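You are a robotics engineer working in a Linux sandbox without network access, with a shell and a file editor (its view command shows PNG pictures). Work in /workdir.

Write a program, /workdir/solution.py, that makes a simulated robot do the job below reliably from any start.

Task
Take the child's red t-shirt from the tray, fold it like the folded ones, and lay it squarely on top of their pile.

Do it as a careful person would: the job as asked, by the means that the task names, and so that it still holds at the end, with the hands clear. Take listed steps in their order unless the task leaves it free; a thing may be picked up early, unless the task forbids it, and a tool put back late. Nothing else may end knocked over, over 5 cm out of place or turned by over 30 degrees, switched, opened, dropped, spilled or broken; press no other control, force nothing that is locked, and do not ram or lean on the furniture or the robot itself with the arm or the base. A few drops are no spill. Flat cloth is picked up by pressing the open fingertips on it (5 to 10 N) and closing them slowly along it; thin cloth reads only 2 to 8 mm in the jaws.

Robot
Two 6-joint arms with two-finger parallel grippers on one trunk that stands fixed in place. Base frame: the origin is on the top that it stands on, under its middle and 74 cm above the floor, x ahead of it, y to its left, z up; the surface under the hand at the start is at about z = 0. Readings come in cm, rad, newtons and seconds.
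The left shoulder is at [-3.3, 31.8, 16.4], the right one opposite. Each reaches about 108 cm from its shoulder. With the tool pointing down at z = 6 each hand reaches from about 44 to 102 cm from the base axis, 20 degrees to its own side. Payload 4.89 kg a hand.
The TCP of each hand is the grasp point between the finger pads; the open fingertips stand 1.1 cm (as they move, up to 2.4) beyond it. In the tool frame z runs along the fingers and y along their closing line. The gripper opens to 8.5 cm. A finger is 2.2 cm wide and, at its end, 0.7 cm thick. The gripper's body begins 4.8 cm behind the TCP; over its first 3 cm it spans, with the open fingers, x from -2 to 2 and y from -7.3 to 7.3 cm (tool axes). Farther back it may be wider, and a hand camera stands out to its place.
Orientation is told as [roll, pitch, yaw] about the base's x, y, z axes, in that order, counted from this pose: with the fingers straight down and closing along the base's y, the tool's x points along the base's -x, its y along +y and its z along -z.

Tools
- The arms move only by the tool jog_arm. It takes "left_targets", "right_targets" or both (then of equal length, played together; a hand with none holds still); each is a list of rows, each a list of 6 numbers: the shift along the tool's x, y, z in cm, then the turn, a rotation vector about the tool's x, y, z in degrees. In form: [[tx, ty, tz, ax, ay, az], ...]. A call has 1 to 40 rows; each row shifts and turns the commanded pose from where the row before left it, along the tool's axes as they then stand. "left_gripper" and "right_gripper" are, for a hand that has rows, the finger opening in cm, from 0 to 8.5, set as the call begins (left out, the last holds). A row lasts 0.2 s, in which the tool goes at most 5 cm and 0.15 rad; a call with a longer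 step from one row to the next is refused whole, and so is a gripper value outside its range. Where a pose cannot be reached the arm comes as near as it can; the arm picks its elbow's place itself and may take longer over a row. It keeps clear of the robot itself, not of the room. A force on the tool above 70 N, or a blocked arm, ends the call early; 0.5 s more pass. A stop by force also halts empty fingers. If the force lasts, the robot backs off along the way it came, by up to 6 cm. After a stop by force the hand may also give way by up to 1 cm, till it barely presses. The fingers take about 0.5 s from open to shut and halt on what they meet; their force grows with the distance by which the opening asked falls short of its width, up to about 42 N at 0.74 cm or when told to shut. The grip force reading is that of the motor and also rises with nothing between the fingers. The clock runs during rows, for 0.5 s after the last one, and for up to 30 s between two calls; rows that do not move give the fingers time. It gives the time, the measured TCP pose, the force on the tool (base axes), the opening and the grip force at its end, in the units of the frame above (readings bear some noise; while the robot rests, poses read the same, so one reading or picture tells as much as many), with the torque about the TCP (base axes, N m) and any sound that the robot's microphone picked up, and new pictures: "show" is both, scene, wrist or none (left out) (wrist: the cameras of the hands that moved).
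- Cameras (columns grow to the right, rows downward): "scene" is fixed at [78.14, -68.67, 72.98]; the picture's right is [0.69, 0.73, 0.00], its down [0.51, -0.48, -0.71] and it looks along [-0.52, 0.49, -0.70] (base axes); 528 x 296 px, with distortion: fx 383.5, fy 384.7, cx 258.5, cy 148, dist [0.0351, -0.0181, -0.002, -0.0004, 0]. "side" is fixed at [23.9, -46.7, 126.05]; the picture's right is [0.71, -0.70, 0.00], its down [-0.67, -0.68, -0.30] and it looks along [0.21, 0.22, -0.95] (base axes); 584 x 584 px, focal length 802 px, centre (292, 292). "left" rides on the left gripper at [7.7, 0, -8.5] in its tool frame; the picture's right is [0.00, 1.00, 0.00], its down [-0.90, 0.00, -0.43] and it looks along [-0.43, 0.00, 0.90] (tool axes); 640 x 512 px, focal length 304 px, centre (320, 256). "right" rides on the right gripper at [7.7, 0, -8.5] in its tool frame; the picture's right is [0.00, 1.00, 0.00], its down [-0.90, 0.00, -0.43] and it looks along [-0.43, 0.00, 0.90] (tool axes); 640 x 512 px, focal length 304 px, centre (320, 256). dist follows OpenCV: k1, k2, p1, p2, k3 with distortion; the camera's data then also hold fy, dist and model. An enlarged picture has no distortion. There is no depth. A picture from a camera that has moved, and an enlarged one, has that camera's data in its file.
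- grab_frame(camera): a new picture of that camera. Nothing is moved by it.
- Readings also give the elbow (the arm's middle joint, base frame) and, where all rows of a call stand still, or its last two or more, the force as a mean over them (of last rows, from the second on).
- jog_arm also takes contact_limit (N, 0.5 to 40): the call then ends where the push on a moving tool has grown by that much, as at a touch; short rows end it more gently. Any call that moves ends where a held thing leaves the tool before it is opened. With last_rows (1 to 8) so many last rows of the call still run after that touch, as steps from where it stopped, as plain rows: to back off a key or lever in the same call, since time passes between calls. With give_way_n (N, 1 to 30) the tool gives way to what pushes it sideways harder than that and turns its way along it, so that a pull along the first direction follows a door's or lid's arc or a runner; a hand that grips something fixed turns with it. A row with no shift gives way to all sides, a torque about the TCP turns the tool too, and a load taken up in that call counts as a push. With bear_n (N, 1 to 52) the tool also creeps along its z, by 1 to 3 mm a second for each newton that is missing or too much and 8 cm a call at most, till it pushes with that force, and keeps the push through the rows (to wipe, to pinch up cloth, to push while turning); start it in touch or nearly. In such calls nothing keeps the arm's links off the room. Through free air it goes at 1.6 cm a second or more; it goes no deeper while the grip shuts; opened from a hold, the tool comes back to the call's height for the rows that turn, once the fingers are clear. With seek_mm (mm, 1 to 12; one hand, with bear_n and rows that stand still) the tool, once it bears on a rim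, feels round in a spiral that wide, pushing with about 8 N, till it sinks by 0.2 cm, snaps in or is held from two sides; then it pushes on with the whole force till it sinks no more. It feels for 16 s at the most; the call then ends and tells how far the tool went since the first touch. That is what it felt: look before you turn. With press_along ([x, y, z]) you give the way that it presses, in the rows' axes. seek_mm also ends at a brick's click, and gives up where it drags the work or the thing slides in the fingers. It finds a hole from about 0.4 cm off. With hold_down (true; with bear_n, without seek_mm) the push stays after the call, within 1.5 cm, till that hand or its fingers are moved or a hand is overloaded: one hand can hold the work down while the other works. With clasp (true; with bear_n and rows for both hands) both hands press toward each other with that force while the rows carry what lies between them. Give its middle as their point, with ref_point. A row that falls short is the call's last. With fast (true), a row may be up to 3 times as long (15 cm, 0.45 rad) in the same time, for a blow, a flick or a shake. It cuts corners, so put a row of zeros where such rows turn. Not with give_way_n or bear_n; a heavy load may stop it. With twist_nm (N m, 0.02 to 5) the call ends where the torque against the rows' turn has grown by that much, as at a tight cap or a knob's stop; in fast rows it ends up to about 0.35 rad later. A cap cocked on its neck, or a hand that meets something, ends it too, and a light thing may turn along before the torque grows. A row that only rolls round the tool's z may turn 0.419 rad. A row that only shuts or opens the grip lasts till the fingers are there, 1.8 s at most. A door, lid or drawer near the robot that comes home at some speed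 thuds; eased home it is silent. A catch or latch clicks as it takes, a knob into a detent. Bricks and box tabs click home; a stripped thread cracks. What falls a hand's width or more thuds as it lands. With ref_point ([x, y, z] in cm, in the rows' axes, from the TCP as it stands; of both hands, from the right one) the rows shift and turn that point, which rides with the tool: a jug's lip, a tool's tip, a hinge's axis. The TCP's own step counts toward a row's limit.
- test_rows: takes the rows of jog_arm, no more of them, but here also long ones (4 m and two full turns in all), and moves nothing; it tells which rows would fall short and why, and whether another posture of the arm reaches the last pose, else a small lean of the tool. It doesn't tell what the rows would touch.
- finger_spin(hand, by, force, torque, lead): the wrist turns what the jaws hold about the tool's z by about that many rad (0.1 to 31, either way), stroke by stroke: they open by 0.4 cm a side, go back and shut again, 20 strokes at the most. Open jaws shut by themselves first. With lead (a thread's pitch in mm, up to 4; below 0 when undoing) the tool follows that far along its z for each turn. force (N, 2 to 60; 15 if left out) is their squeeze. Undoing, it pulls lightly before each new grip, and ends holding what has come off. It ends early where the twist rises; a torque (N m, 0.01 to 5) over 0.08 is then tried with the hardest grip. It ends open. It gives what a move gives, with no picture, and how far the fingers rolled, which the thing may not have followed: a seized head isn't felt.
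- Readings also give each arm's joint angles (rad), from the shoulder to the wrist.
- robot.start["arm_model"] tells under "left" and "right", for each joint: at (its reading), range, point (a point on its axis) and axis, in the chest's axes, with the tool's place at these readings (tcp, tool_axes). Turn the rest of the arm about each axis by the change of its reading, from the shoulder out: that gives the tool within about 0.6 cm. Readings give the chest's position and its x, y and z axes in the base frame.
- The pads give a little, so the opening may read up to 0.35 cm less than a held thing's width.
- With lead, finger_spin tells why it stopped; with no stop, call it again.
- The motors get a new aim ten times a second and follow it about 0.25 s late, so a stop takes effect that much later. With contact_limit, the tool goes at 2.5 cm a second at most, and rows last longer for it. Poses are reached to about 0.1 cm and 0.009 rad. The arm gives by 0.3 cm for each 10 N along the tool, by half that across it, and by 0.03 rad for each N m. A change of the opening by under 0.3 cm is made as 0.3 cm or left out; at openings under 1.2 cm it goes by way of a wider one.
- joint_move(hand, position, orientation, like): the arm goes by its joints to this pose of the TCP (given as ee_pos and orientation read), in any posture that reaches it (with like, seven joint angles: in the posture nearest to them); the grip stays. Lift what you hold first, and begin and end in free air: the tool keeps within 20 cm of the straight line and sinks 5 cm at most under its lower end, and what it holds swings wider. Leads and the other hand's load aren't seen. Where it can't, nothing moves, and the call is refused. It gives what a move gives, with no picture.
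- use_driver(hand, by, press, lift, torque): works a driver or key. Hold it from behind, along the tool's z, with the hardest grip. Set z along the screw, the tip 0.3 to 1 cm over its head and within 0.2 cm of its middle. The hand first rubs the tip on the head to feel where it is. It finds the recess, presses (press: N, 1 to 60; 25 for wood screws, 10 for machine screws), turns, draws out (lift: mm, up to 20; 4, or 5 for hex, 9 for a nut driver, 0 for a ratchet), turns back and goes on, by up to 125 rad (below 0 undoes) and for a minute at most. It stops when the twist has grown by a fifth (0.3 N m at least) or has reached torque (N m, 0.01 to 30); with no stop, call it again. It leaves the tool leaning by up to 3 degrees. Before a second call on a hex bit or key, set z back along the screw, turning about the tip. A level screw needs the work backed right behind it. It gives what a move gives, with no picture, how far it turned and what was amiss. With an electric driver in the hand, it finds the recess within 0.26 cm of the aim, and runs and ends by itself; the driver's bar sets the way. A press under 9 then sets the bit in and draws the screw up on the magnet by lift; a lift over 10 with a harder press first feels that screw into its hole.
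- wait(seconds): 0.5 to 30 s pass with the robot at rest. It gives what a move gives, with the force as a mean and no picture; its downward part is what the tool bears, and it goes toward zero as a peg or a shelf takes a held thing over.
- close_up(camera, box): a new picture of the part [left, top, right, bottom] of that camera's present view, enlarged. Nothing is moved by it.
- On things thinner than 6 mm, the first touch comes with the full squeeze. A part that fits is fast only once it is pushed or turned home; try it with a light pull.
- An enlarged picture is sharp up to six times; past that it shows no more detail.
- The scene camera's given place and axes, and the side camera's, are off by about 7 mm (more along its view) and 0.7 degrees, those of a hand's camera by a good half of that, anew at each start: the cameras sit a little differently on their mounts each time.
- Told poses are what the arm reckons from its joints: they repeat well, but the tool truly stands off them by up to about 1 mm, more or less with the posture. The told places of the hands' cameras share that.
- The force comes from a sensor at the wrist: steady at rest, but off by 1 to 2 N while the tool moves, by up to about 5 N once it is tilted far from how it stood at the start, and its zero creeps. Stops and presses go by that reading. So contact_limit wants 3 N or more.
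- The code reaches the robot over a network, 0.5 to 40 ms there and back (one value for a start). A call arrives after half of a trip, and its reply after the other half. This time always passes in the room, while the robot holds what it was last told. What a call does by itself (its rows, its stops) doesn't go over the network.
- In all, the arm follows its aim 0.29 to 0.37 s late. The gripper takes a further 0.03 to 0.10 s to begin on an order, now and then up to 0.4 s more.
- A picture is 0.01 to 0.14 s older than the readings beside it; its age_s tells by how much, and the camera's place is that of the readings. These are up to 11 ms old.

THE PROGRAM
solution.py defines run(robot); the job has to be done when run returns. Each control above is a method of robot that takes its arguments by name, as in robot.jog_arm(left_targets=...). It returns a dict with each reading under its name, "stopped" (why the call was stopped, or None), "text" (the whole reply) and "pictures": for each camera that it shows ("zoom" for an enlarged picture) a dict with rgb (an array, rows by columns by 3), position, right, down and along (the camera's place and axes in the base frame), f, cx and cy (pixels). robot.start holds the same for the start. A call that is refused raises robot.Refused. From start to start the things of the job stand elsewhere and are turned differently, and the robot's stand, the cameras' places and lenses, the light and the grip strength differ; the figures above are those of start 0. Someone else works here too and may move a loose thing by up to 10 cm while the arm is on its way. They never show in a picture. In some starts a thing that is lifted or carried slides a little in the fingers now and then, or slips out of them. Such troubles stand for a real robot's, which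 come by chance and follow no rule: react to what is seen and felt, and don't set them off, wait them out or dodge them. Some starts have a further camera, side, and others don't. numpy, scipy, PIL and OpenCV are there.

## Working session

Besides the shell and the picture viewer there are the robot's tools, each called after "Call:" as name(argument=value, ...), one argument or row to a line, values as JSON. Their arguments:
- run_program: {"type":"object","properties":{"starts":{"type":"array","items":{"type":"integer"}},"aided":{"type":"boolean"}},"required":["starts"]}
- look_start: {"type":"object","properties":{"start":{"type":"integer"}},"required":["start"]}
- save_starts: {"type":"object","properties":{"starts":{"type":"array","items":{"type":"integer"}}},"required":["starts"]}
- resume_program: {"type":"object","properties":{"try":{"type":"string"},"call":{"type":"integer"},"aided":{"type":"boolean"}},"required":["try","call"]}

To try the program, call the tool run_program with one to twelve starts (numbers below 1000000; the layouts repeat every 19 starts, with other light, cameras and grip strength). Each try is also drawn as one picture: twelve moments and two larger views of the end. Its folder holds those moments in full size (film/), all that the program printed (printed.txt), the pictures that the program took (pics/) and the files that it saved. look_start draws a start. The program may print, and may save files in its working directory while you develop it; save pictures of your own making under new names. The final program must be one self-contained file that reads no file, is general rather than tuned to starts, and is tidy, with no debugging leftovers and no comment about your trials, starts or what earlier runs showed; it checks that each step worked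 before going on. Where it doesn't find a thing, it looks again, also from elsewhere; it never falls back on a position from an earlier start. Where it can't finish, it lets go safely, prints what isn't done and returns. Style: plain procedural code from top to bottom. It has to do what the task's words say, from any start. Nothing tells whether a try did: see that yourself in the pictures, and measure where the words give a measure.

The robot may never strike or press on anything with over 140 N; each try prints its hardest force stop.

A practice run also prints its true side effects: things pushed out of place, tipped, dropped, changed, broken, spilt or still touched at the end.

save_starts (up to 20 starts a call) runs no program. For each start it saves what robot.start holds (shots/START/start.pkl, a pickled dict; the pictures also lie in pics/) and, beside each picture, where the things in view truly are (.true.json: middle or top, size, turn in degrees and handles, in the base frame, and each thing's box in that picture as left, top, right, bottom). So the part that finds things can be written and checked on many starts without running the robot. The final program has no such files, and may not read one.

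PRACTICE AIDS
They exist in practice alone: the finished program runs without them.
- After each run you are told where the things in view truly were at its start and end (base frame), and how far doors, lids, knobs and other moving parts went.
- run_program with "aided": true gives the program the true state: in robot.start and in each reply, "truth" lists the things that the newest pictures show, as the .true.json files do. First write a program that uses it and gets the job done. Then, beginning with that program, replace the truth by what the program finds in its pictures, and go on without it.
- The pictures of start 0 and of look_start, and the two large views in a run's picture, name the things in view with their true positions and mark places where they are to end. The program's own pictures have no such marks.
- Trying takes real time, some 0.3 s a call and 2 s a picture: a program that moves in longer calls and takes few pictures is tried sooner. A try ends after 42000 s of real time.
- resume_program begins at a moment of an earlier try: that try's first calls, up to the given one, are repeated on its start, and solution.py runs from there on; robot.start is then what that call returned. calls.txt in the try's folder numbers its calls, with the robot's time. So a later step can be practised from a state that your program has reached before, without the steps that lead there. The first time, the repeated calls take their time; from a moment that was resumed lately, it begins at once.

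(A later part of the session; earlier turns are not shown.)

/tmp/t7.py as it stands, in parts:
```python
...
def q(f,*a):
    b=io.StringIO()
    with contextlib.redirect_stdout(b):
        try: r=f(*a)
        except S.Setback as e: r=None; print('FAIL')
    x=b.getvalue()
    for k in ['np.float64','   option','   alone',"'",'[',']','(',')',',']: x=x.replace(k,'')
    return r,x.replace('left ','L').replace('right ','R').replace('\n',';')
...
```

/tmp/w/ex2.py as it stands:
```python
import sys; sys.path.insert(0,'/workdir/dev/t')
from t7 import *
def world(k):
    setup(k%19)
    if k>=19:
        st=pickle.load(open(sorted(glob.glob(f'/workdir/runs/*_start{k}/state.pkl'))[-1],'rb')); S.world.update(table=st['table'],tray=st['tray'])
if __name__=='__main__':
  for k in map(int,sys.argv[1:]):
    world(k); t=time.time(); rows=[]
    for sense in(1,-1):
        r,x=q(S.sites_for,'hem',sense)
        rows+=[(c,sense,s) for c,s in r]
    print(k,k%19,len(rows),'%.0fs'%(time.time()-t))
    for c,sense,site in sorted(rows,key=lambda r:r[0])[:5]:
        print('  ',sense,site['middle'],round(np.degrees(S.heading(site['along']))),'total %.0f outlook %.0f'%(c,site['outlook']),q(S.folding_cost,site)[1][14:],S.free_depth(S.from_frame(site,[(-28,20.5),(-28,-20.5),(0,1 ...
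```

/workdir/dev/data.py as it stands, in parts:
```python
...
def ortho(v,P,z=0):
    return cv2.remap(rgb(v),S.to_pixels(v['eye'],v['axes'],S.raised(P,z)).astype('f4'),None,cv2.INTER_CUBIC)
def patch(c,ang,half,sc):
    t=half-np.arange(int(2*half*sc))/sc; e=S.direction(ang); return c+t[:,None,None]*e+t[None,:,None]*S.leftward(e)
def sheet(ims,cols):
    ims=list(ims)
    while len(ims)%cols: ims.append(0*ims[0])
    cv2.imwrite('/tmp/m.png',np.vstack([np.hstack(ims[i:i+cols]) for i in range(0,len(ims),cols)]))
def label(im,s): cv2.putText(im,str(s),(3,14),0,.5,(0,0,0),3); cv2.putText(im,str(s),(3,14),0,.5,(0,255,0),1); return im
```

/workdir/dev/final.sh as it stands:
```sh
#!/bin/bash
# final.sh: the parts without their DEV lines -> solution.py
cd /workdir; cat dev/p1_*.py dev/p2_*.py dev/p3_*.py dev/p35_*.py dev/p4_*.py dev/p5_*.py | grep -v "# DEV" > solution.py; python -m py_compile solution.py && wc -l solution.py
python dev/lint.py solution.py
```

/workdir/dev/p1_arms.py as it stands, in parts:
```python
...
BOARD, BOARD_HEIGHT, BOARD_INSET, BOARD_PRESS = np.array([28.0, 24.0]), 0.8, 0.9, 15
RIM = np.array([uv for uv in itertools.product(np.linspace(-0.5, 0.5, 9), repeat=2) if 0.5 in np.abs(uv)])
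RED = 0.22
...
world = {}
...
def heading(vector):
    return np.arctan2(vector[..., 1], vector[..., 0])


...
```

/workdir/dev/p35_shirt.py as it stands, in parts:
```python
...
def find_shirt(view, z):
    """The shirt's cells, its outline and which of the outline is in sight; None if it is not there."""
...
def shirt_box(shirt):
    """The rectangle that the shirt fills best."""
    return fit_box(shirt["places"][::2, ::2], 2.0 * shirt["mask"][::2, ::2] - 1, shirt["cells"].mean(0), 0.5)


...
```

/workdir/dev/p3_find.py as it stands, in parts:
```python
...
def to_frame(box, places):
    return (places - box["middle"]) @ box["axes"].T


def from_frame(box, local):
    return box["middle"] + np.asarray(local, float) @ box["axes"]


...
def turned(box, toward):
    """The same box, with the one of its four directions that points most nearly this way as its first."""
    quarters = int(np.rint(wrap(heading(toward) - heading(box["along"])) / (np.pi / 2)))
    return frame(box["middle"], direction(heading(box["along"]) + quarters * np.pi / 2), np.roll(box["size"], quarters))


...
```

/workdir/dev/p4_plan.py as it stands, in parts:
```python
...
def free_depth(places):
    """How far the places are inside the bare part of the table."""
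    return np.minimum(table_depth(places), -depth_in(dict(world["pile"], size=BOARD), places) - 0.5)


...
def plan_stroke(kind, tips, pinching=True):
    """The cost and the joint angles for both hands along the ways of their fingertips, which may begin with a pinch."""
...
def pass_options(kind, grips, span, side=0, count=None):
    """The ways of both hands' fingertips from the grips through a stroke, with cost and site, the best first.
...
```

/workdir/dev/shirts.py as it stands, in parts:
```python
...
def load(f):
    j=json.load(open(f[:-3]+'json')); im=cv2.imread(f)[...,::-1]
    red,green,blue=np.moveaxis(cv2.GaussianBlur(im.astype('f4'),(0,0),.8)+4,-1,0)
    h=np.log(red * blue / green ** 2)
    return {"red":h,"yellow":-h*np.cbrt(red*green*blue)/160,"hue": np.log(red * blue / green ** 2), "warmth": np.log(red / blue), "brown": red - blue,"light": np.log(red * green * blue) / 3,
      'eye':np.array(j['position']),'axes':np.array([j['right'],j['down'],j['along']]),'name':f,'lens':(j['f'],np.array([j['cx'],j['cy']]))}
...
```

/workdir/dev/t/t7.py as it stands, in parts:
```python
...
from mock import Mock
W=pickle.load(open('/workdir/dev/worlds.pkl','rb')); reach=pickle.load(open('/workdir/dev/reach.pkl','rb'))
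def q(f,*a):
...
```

```bash
cd /workdir; sed -i 's/for uv in itertools/for spot in itertools/; s/np.array(\[uv for/np.array([spot for/; s/0.5 in np.abs(uv)/0.5 in np.abs(spot)/' dev/p1_arms.py; cat > /tmp/w/ex4.py <<'E'
import sys; sys.path[:0]=['/workdir/dev/t','/tmp/w']
from ex2 import *
k=int(sys.argv[1]); world(k)
print(k,S.world['table'],S.world['pile'])
for sense in(1,-1):
    r,x=q(S.sites_for,'hem',sense)
    for c,site in r[:5]: print('  ',sense,site['middle'],round(np.degrees(S.heading(site['along']))),'total %.0f outlook %.0f'%(c,site['outlook']),S.free_depth(S.from_frame(site,[(-28,20.5),(-28,-20.5),(0,16),(0,-16),(-42,7),(-42,-7)])).round(),flush=True)
pickle.dump(S.world['sites'],open(f'/tmp/w/sites{k}.pkl','wb'))
o=S.pass_options('hem',np.array([[47.2,-21.7],[27.5,-3.6]]),28,1)
for c,t,s in o[:8]: print(round(c,1),s['side']*s['order'],s['middle'],round(np.degrees(S.heading(s['along']))),round(S.plan_stroke('hem',t)[0],1),flush=True)
E
(OMP_NUM_THREADS=1 timeout 560 python /tmp/w/ex4.py 8 > /tmp/w/t8.txt 2>&1 & OMP_NUM_THREADS=1 timeout 560 python /tmp/w/ex4.py 654 > /tmp/w/t5.txt 2>&1; wait; cat /tmp/w/t8.txt /tmp/w/t5.txt)
```

```text
8 {'middle': array([13.08147545, -6.01040764]), 'along': array([0.70710678, 0.70710678]), 'axes': array([[ 0.70710678,  0.70710678],
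       [-0.70710678,  0.70710678]]), 'size': array([ 80., 145.])} {'middle': array([17.38054323, 15.03527225]), 'along': array([0.39073113, 0.92050485]), 'axes': array([[ 0.39073113,  0.92050485],
       [-0.92050485,  0.39073113]]), 'size': array([22.3, 18.4])}
   1 [ 40. -44.] -65 total 113 outlook 93 [15.  6.  3. 12.  5.  8.]
   1 [ 40. -48.] -70 total 116 outlook 95 [ 9.  5.  6. 13.  9.  9.]
   1 [ 38. -46.] -75 total 142 outlook 118 [ 9.  9.  7.  9. 10.  5.]
   1 [ 44. -48.] -65 total 142 outlook 103 [ 9.  4.  2. 17. 10. 10.]
   1 [50.  6.] 55 total 166 outlook 117 [ 4.  1.  5.  3. 14. 18.]
   -1 [  6. -14.] 155 total 117 outlook 63 [ 8. 17.  6.  1. 14.  3.]
   -1 [ 14. -14.] 135 total 126 outlook 64 [ 6.  6.  8.  2. 22.  9.]
   -1 [-46.  28.] 150 total 331 outlook 271 [10. 11.  7.  3.  6.  7.]
   -1 [40. -6.] 75 total 378 outlook 324 [ 7.  5.  1.  9.  8. 22.]
   -1 [42. -2.] 70 total 383 outlook 328 [13.  4.  1. 10.  6. 19.]
119.9 -1 [  6. -14.] 155 40.3
132.3 -1 [ 14. -14.] 135 34.6
137.2 1 [ 40. -44.] -65 17.3
140.1 1 [ 40. -48.] -70 17.9
166.3 1 [ 44. -48.] -65 16.4
166.4 1 [ 38. -46.] -75 20.2
194.1 1 [50.  6.] 55 inf
194.9 1 [ 40. -42.] -55 19.3
654 {'middle': array([ 24.04163056, -16.26345597]), 'along': array([0.70710678, 0.70710678]), 'axes': array([[ 0.70710678,  0.70710678],
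       [-0.70710678,  0.70710678]]), 'size': array([ 81., 115.])} {'middle': array([17.38054323, 15.03527225]), 'along': array([0.39073113, 0.92050485]), 'axes': array([[ 0.39073113,  0.92050485],
       [-0.92050485,  0.39073113]]), 'size': array([22.3, 18.4])}
   1 [ 40. -44.] -65 total 116 outlook 93 [14.  6.  2. 12.  5.  8.]
   1 [ 40. -48.] -70 total 117 outlook 95 [ 9.  5.  5. 13.  9.  9.]
   1 [ 38. -46.] -75 total 143 outlook 118 [ 9.  9.  6.  9. 10.  5.]
   1 [ 40. -42.] -55 total 172 outlook 133 [18.  2.  1. 14.  1.  8.]
   1 [ 38. -52.] -75 total 174 outlook 131 [ 4.  4. 10. 11. 13. 11.]
   -1 [ 24. -22.] -140 total 81 outlook 10 [-1.  3. 17. 10.  3.  2.]
   -1 [ 26. -24.] -135 total 82 outlook 9 [-1.  2. 15. 12.  3.  3.]
   -1 [ 30. -26.] -125 total 96 outlook 18 [ 1.  1. 10. 15.  1.  3.]
   -1 [ 14. -24.] -155 total 97 outlook 22 [ 4.  3.  6.  5.  7. 11.]
   -1 [ 12. -22.] -160 total 114 outlook 30 [ 6.  4.  4.  3.  7. 12.]
83.5 -1 [ 24. -22.] -140 1.2
84.6 -1 [ 26. -24.] -135 1.2
97.9 -1 [ 30. -26.] -125 2.6
98.8 -1 [ 14. -24.] -155 10.7
115.3 -1 [ 12. -22.] -160 23.2
120.0 -1 [  6. -14.] 155 40.3
122.5 -1 [ 16. -26.] -150 4.8
139.9 1 [ 40. -44.] -65 17.3
```

```bash
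cd /workdir; dev/final.sh; cp solution.py dev/old/final041.py; grep -n "DEV\|dev_\|widths\|print(" solution.py
```

```text
1689 solution.py
unused top: set()
1289:        print(f"Trying again, because {setback}.")
1625:            print(f"The shirt lies on the pile, {long:.1f} by {wide:.1f} cm and within {off:.1f} cm of its edges.")
1668:            print(f"Starting over, because {setback}.")
1689:        print(f"Not done: {world['undone']}, because {setback}.")
```

Call:
run_program(
  starts=[691,692,694,695,696,700],
)

```text
start 691: the program ran to its end; ended at 608 s after 232 calls; force stops 0; side effects: none; picture: runs/041_start691/film.png
truly, at the start (base frame, cm): small red t-shirt middle [37.9, 0.0, 3.9], its own corners (two of the hem, then the upper outer ends) [[40.3, 4.0, 0.7], [37.2, 1.1, 0.5], [29.4, 0.7, 0.5], [47.2, -4.7, 0.5]], the middle of its top edge [35.8, -5.1, 1.1], 21% lying open; wash tray middle [38.2, -0.7, 1.6], turned 142.0 degrees
truly, at the end (base frame, cm): small red t-shirt middle [-17.0, 50.3, 6.3], its own corners (two of the hem, then the upper outer ends) [[-18.6, 39.8, 5.8], [-22.0, 46.1, 5.8], [-17.0, 49.3, 6.3], [-20.2, 48.7, 7.4]], the middle of its top edge [-24.7, 42.1, 5.1], 28% lying open; folded t-shirt middle [-17.8, 48.7, 3.9], turned 141.0 degrees; folded t-shirt middle [-18.2, 48.9, 1.8], turned 139.0 degrees; linen board middle [-18.1, 49.1, 0.4], turned 140.0 degrees
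The shirt lies on the pile, 23.5 by 20.1 cm and within 0.8 cm of its edges.

start 692: the program ran to its end; ended at 334 s after 128 calls; force stops 0; side effects: none; picture: runs/041_start692/film.png
truly, at the start (base frame, cm): small red t-shirt middle [68.3, -27.9, 3.9], its own corners (two of the hem, then the upper outer ends) [[71.6, -24.6, 0.7], [67.9, -26.6, 0.5], [60.2, -24.9, 0.5], [76.1, -34.8, 0.5]], the middle of its top edge [64.9, -32.2, 1.1], 20% lying open; wash tray middle [68.4, -28.6, 1.6], turned 127.0 degrees
truly, at the end (base frame, cm): small red t-shirt middle [18.3, 16.5, 6.2], its own corners (two of the hem, then the upper outer ends) [[17.5, 9.5, 5.7], [14.5, 12.2, 5.7], [10.9, 15.1, 6.5], [25.1, 10.7, 5.6]], the middle of its top edge [13.5, 5.4, 5.1], 27% lying open; folded t-shirt middle [17.8, 15.2, 3.9], turned 157.0 degrees; folded t-shirt middle [17.1, 15.6, 1.8], turned 155.0 degrees; linen board middle [17.4, 15.5, 0.4], turned 156.0 degrees
The shirt lies on the pile, 23.6 by 18.7 cm and within 0.5 cm of its edges.

start 694: the program ran to its end; ended at 299 s after 129 calls; force stops 0; side effects: none; picture: runs/041_start694/film.png
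truly, at the start (base frame, cm): small red t-shirt middle [42.1, -35.6, 3.9], its own corners (two of the hem, then the upper outer ends) [[46.7, -34.8, 0.7], [42.5, -34.3, 0.5], [37.2, -28.5, 0.5], [44.4, -45.7, 0.5]], the middle of its top edge [36.8, -37.2, 1.1], 21% lying open; wash tray middle [41.7, -36.2, 1.6], turned 92.0 degrees
truly, at the end (base frame, cm): small red t-shirt middle [44.4, 34.0, 6.3], its own corners (two of the hem, then the upper outer ends) [[36.1, 29.3, 6.1], [35.9, 37.1, 5.8], [43.9, 37.2, 6.6], [44.3, 27.6, 5.8]], the middle of its top edge [33.1, 34.9, 5.1], 27% lying open; folded t-shirt middle [43.7, 34.2, 3.9], turned 90.0 degrees; folded t-shirt middle [43.8, 35.1, 1.8], turned 87.0 degrees; linen board middle [43.8, 34.7, 0.4], turned 89.0 degrees
The shirt lies on the pile, 22.9 by 19.0 cm and within 0.5 cm of its edges.

start 695: the program ran to its end; ended at 680 s after 301 calls; force stops 0; side effects: none; picture: runs/041_start695/film.png
truly, at the start (base frame, cm): small red t-shirt middle [31.3, 0.3, 3.9], its own corners (two of the hem, then the upper outer ends) [[34.9, 3.3, 0.7], [31.1, 1.6, 0.5], [23.5, 3.9, 0.5], [38.5, -7.2, 0.5]], the middle of its top edge [27.6, -3.7, 1.1], 20% lying open
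truly, at the end (base frame, cm): small red t-shirt middle [-22.8, 51.5, 6.2], its own corners (two of the hem, then the upper outer ends) [[-27.6, 45.8, 6.3], [-32.2, 52.5, 5.9], [-29.5, 55.4, 6.2], [-23.2, 48.4, 6.3]], the middle of its top edge [-32.7, 45.8, 5.1], 28% lying open; folded t-shirt middle [-23.1, 50.4, 3.9], turned 120.0 degrees; folded t-shirt middle [-23.4, 51.3, 1.8], turned 118.0 degrees; linen board middle [-23.3, 50.8, 0.4], turned 119.0 degrees
The shirt lies on the pile, 23.1 by 18.7 cm and within 1.2 cm of its edges.

start 696: the program ran to its end; ended at 314 s after 131 calls; force stops 0; side effects: none; picture: runs/041_start696/film.png
truly, at the start (base frame, cm): small red t-shirt middle [53.3, -47.0, 3.9], its own corners (two of the hem, then the upper outer ends) [[57.8, -48.3, 0.7], [54.2, -46.1, 0.5], [51.8, -38.6, 0.5], [51.3, -57.2, 0.5]], the middle of its top edge [47.9, -46.3, 1.1], 21% lying open; wash tray middle [52.7, -47.5, 1.6], turned 68.0 degrees; folded t-shirt middle [53.4, 23.5, 3.9], turned 65.0 degrees
truly, at the end (base frame, cm): small red t-shirt middle [53.4, 24.5, 6.2], its own corners (two of the hem, then the upper outer ends) [[43.8, 25.4, 5.9], [47.6, 31.8, 5.8], [55.6, 28.2, 5.9], [50.5, 28.7, 6.9]], the middle of its top edge [43.8, 29.3, 5.1], 28% lying open; folded t-shirt middle [53.4, 23.5, 3.9], turned 65.0 degrees; folded t-shirt middle [54.0, 23.7, 1.8], turned 62.0 degrees; linen board middle [53.7, 23.9, 0.4], turned 63.0 degrees
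The shirt lies on the pile, 22.3 by 20.0 cm and within 1.7 cm of its edges.

start 700: the program ran to its end; ended at 902 s after 367 calls; force stops 0; side effects: none; picture: runs/041_start700/film.png
truly, at the start (base frame, cm): small red t-shirt middle [32.5, -1.0, 3.9], its own corners (two of the hem, then the upper outer ends) [[34.4, 3.2, 0.7], [31.7, 0.0, 0.5], [23.9, -1.1, 0.5], [42.2, -4.8, 0.5]], the middle of its top edge [30.9, -6.3, 1.1], 20% lying open; wash tray middle [32.8, -1.7, 1.6], turned 148.0 degrees
truly, at the end (base frame, cm): small red t-shirt middle [-22.6, 51.9, 6.3], its own corners (two of the hem, then the upper outer ends) [[-32.4, 41.7, 4.9], [-32.6, 50.8, 6.1], [-22.0, 57.5, 6.5], [-13.5, 49.2, 5.1]], the middle of its top edge [-28.6, 44.0, 6.3], 27% lying open; folded t-shirt middle [-22.2, 50.9, 3.9], turned 133.0 degrees; folded t-shirt middle [-22.9, 51.7, 1.8], turned 131.0 degrees; linen board middle [-22.5, 51.3, 0.4], turned 132.0 degrees
Starting over, because the folded shirt is not shaped like the others.
Trying again, because the hands have no way to spread the shirt from where it lies.
Trying again, because the hands have no way to spread the shirt from where it lies.
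Trying again, because the hands have no way to spread the shirt from where it lies.
Trying again, because the hands have no way to spread the shirt from where it lies.
Trying again, because the hands have no way to spread the shirt from where it lies.
Trying again, because the hands have no way to spread the shirt from where it lies.
Trying again, because the hands have no way to spread the shirt from where it lies.
Trying again, because the hands have no way to spread the shirt from where it lies.
Trying again, because the hands have no way to spread the shirt from where it lies.
Trying again, because the hands have no way to spread the shirt from where it lies.
Trying again, because the hands have no way to spread the shirt from where it lies.
Trying again, because the hands have no way to spread the shirt from where it lies.
Not done: spreading the shirt, folding it and laying it on the pile, because the hands have no way to spread the shirt from where it lies.
```

```bash
cd /workdir; cat dev/top.py; for r in runs/041_*; do echo $r $(ls $r/pics/*.png | xargs -n1 basename | sed 's/.png//' | tr '\n' ' '); done
```

```text
#!/usr/bin/env python3
# top.py cols px_per_cm half x y run:call,call... : base-aligned orthophotos (x up, y left) with table, tray, pile outlines
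import sys; sys.path.insert(0,'/workdir/dev')
from data import *; from shirts import load
cols,sc,half=int(sys.argv[1]),float(sys.argv[2]),float(sys.argv[3]); c=np.array(sys.argv[4:6],float); ims=[]
for r in sys.argv[6:]:
    r,_,ks=r.partition(':'); r=glob.glob('/workdir/runs/'+r.replace('_','_start',1))[0]
    for k in ks.split(','):
        f=(glob.glob(r+'/pics/%03d_*.png'%int(k))+glob.glob(r+'/keep/%03d_*.jpg'%int(k)))[0]
        im=ortho(load(f),patch(c,0,half,sc),.5); px=lambda P:((half-(np.array(P)-c))*sc)[...,::-1].astype('i4')
        for p,R in(((6,42),7.6),((6,-42),7.6),((0,0),5.4)): cv2.circle(im,tuple(map(int,px(p))),int(R*sc),(255,255,0))
        ims.append(label(im,r.split('start')[-1]+' '+f.split('/')[-1][:-4]))
sheet(ims,cols)
runs/041_start691 000_left 000_right 000_scene 000_side 004_left 007_left 012_right 015_right 017_right 020_left 023_left 026_right 028_left 031_right 035_left 055_left 062_left 074_left 076_left 080_left 093_left 094_zoom 098_left 108_left 110_left 120_left 122_left 132_left 135_left 144_left 149_left 160_left 162_left 165_left 177_left 187_left 198_left 208_left 209_left 213_left 226_left 238_left 249_left 260_left 269_left
runs/041_start692 000_left 000_right 000_scene 000_side 004_left 007_left 012_right 015_right 017_right 020_left 022_left 025_right 030_left 050_right 054_left 067_left 068_zoom 072_right 082_right 086_left 097_left 099_left 110_left 112_left 122_left 126_left 138_right 140_left 144_left 157_left
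runs/041_start694 000_left 000_right 000_scene 000_side 004_left 007_left 012_right 015_right 017_right 020_left 022_left 024_right 028_left 049_right 053_left 067_right 070_left 071_zoom 074_right 085_right 088_right 098_right 100_right 110_right 113_right 123_right 127_left 138_left 140_left 144_left 157_left
runs/041_start695 000_left 000_right 000_scene 000_side 004_left 007_left 012_right 015_right 017_right 020_left 023_left 026_right 028_left 031_right 036_left 056_left 063_left 075_right 079_left 092_left 093_zoom 097_left 107_left 110_left 119_left 122_left 131_left 134_left 143_left 148_left 159_left 161_left 164_left 175_left 184_left 194_left 203_left 213_left 222_left 232_left 241_left 251_left 260_left 270_left 280_left 282_left 286_left 299_left 311_left 321_left 332_left 342_left
runs/041_start696 000_left 000_right 000_scene 000_side 004_left 007_left 012_right 015_right 017_right 020_left 022_left 025_right 029_left 049_right 052_right 056_left 070_right 072_right 073_zoom 077_right 088_right 091_right 101_right 103_right 113_right 116_right 126_right 129_left 141_right 143_right 147_left 160_left
runs/041_start700 000_left 000_right 000_scene 000_side 004_left 007_left 012_right 015_right 017_right 020_left 023_left 026_right 028_left 031_right 036_left 056_left 063_left 075_left 079_left 092_left 094_left 098_left 110_left 112_left 113_zoom 117_left 127_left 129_left 139_left 141_left 151_left 155_left 164_left 169_left 170_right 181_left 183_left 185_left 196_left 206_left 215_left 225_left 234_left 244_left 253_left 263_left 276_right 289_left 299_left 309_left 311_left 315_left 328_right 340_left 351_left 360_left 362_right 364_right 367_right 369_right 371_left 375_left 378_left 381_left 384_left 387_left 391_left 394_left 397_left 400_left 403_left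 407_left 410_left
```

View /workdir/runs/041_start700/film.png

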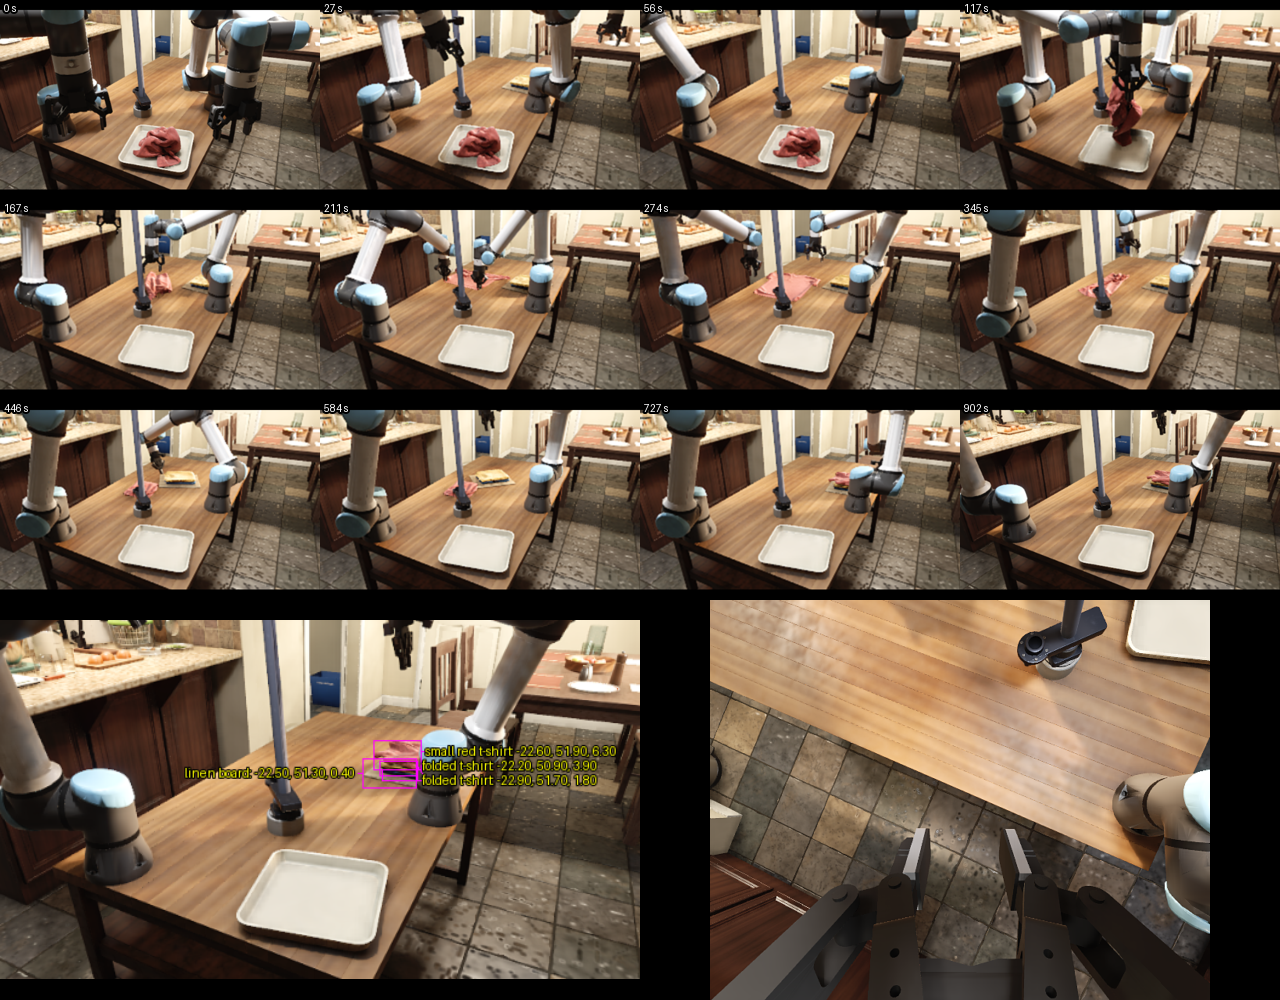

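```bash
cd /workdir; python dev/top.py 5 5 32 -38 24 041_700:92,112,127,139,151,164,181,185,263,276,289,299,309,311,328
```

```text
(no output)
```

View /tmp/m.png

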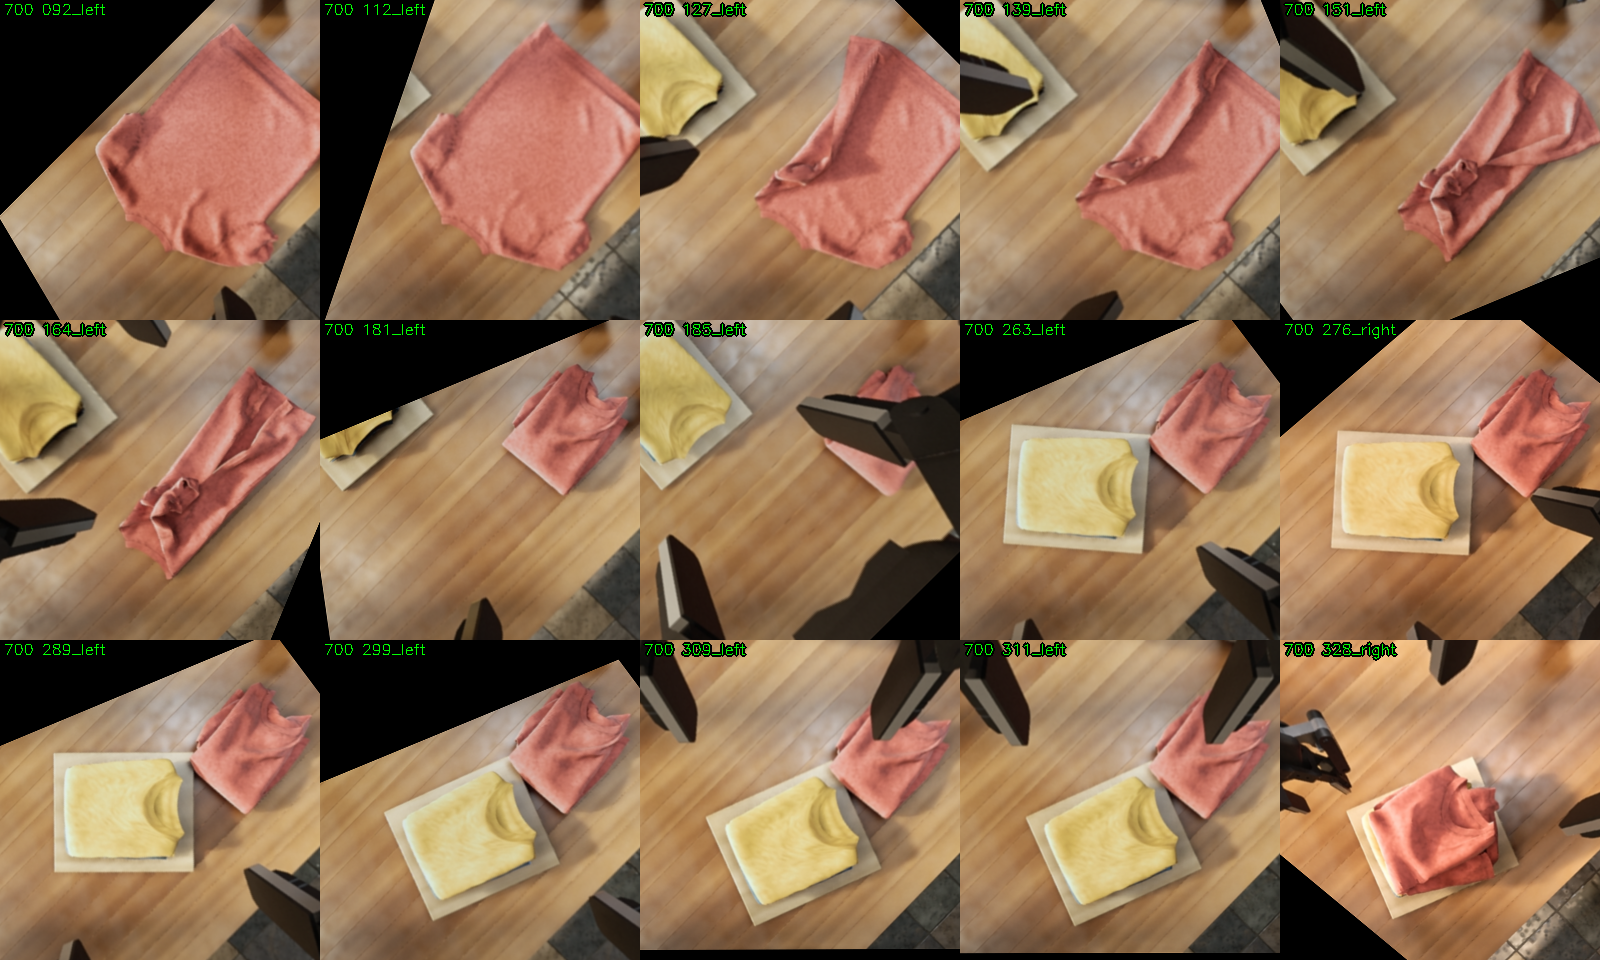

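```bash
cd /workdir; sed -n 255,290p runs/041_start700/calls.txt | cut -c1-200; ls runs/041_start700 runs/041_start700/film; python dev/top.py 3 12 22 -38 16 041_700:299,315,328
```

```text
255 603.7 s jog_arm
256 604.8 s jog_arm
257 608.3 s jog_arm
258 609.1 s jog_arm
259 611.5 s jog_arm
260 613.8 s jog_arm
261 613.8 s grab_frame
262 619.1 s jog_arm
263 621.1 s jog_arm
264 622.2 s jog_arm
265 623.4 s jog_arm
266 624.7 s jog_arm
267 625.6 s jog_arm
268 627.0 s jog_arm
269 629.3 s jog_arm
270 629.3 s grab_frame
271 630.6 s jog_arm
272 630.6 s grab_frame
273 636.5 s jog_arm
274 645.2 s jog_arm
275 646.8 s jog_arm
276 646.8 s grab_frame
277 648.4 s jog_arm
278 650.5 s jog_arm
279 652.7 s jog_arm
280 653.7 s jog_arm
281 656.0 s jog_arm
282 664.7 s jog_arm
283 666.6 s jog_arm
284 667.6 s jog_arm
285 668.5 s jog_arm
286 670.4 s jog_arm
287 673.0 s jog_arm
288 673.0 s grab_frame
289 683.0 s jog_arm
290 685.1 s jog_arm
runs/041_start700:
calls.txt
film
film.png
pics
printed.txt
solution.py

runs/041_start700/film:
00_0s.png
01_27s.png
02_56s.png
03_117s.png
04_167s.png
05_211s.png
06_274s.png
07_345s.png
08_446s.png
09_584s.png
10_727s.png
11_902s.png
```

View /tmp/m.png

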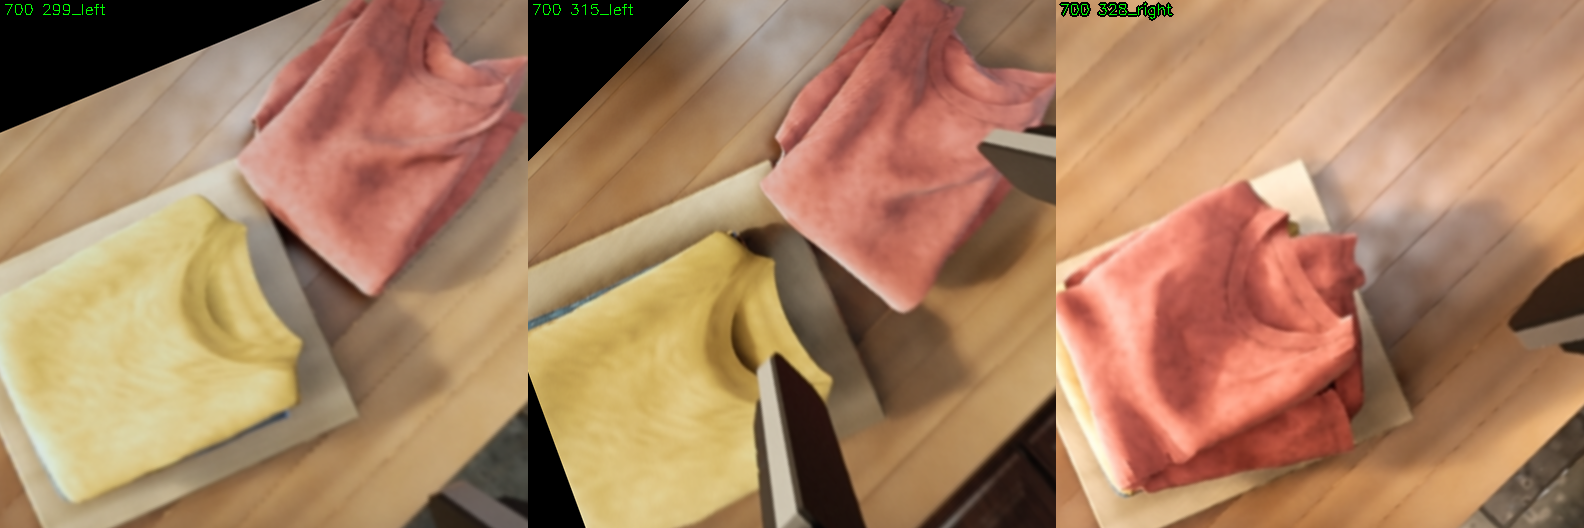

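```bash
cd /workdir; cat dev/res.py dev/shirts.py | head -70
```

```text
#!/usr/bin/env python3
# res.py px_per_cm run... : orthophotos of the bundle before the carry (top row) and after the lay (bottom row), from the log's 'neat?' lines
import sys,re; sys.path.insert(0,'/workdir/dev')
from data import *; from shirts import load
sc=float(sys.argv[1]); rows=[[],[]]
S.shown=lambda v,p,z=0:np.ones(p.shape[:-1],bool); S.world['table']=S.frame((0,0),(1,0),(220,220))
for r in sys.argv[2:]:
    r=glob.glob('/workdir/runs/'+r.replace('_','_start',1))[0]; S.world['table']=pickle.load(open(r+'/state.pkl','rb'))['table']
    calls=[(int(l.split()[0]),float(l.split()[1])) for l in open(r+'/calls.txt') if 'grab' in l]
    ts=[float(l.split()[0]) for l in open(r+'/log.txt') if 'neat?' in l][:2]
    for row,t,z in zip(rows,ts,(1.2,6.2)):
        f=sorted(glob.glob(r+'/keep/*.jpg'))[int(np.argmin([abs(c[1]-t) for c in calls]))]
        v=load(f); s=S.find_shirt(dict(v,hand=0),z); b=S.shirt_box(s); b=S.turned(b,b['axes'][b['size'].argmax()])
        row.append(label(ortho(v,patch(b['middle'],S.heading(b['along']),15,sc),z),r.split('start')[-1]+' '+f.split('/')[-1][:-4]))
sheet(rows[0]+rows[1],len(rows[0]))
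"""Old top views of the shirt as views of the real program (no joint data)."""
import sys,glob,json; sys.path[:0]=['/workdir','/workdir/dev']
import numpy as np,cv2,solution as S
def load(f):
    j=json.load(open(f[:-3]+'json')); im=cv2.imread(f)[...,::-1]
    red,green,blue=np.moveaxis(cv2.GaussianBlur(im.astype('f4'),(0,0),.8)+4,-1,0)
    h=np.log(red * blue / green ** 2)
    return {"red":h,"yellow":-h*np.cbrt(red*green*blue)/160,"hue": np.log(red * blue / green ** 2), "warmth": np.log(red / blue), "brown": red - blue,"light": np.log(red * green * blue) / 3,
      'eye':np.array(j['position']),'axes':np.array([j['right'],j['down'],j['along']]),'name':f,'lens':(j['f'],np.array([j['cx'],j['cy']]))}
def series(run): return sorted(glob.glob(f'/workdir/runs/{run}/pics/*_left.png'))[1:]
```

```bash
cd /workdir; cat > dev/pic.py <<'E'
#!/usr/bin/env python3
# pic.py cols px_per_cm half run:pic[p],pic... : orthophotos aligned with the red shirt's box ('p' = on the pile); prints its size
import sys,re; sys.path.insert(0,'/workdir/dev')
from data import *; from shirts import load
cols,sc,half=int(sys.argv[1]),float(sys.argv[2]),float(sys.argv[3]); ims=[]
S.shown=lambda v,p,z=0:np.ones(p.shape[:-1],bool)
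W=pickle.load(open('/workdir/dev/worlds.pkl','rb'))
for r in sys.argv[4:]:
    r,_,ks=r.partition(':'); r=glob.glob('/workdir/runs/'+r.replace('_','_start',1))[0]; S.world['table']=W[int(r.split('start')[-1])%19]['table']
    for k in ks.split(','):
        z=6.2 if k[-1]=='p' else 1.2; k=int(k.strip('p'))
        f=(glob.glob(r+'/pics/%03d_*.png'%k)+glob.glob(r+'/keep/%03d_*.jpg'%k))[0]
        v=load(f); s=S.find_shirt(dict(v,hand=0),z); b=S.shirt_box(s); b=S.turned(b,b['axes'][b['size'].argmax()])
        size=np.ptp(S.to_frame(b,s['outline']),axis=0).round(1)
        ims.append(label(ortho(v,patch(b['middle'],S.heading(b['along']),half,sc),z),r.split('start')[-1]+' '+f.split('/')[-1][:5]+' %.1fx%.1f'%tuple(size)))
sheet(ims,cols)
E
python dev/pic.py 6 9 15 041_691:160 041_692:138 041_694:138 041_695:159 041_696:141 041_700:181 041_691:226p 041_692:157p 041_694:157p 041_695:299p 041_696:160p 041_700:328p 041_691:269p 041_695:342p 041_700:410p; cp /tmp/m.png /tmp/m1.png; python dev/pic.py 6 5.5 25 041_691:93 041_692:67 041_694:70 041_695:92 041_696:72 041_700:112 041_691:144 041_692:122 041_694:123 041_695:143 041_696:126 041_700:164
```

```text
(no output)
```

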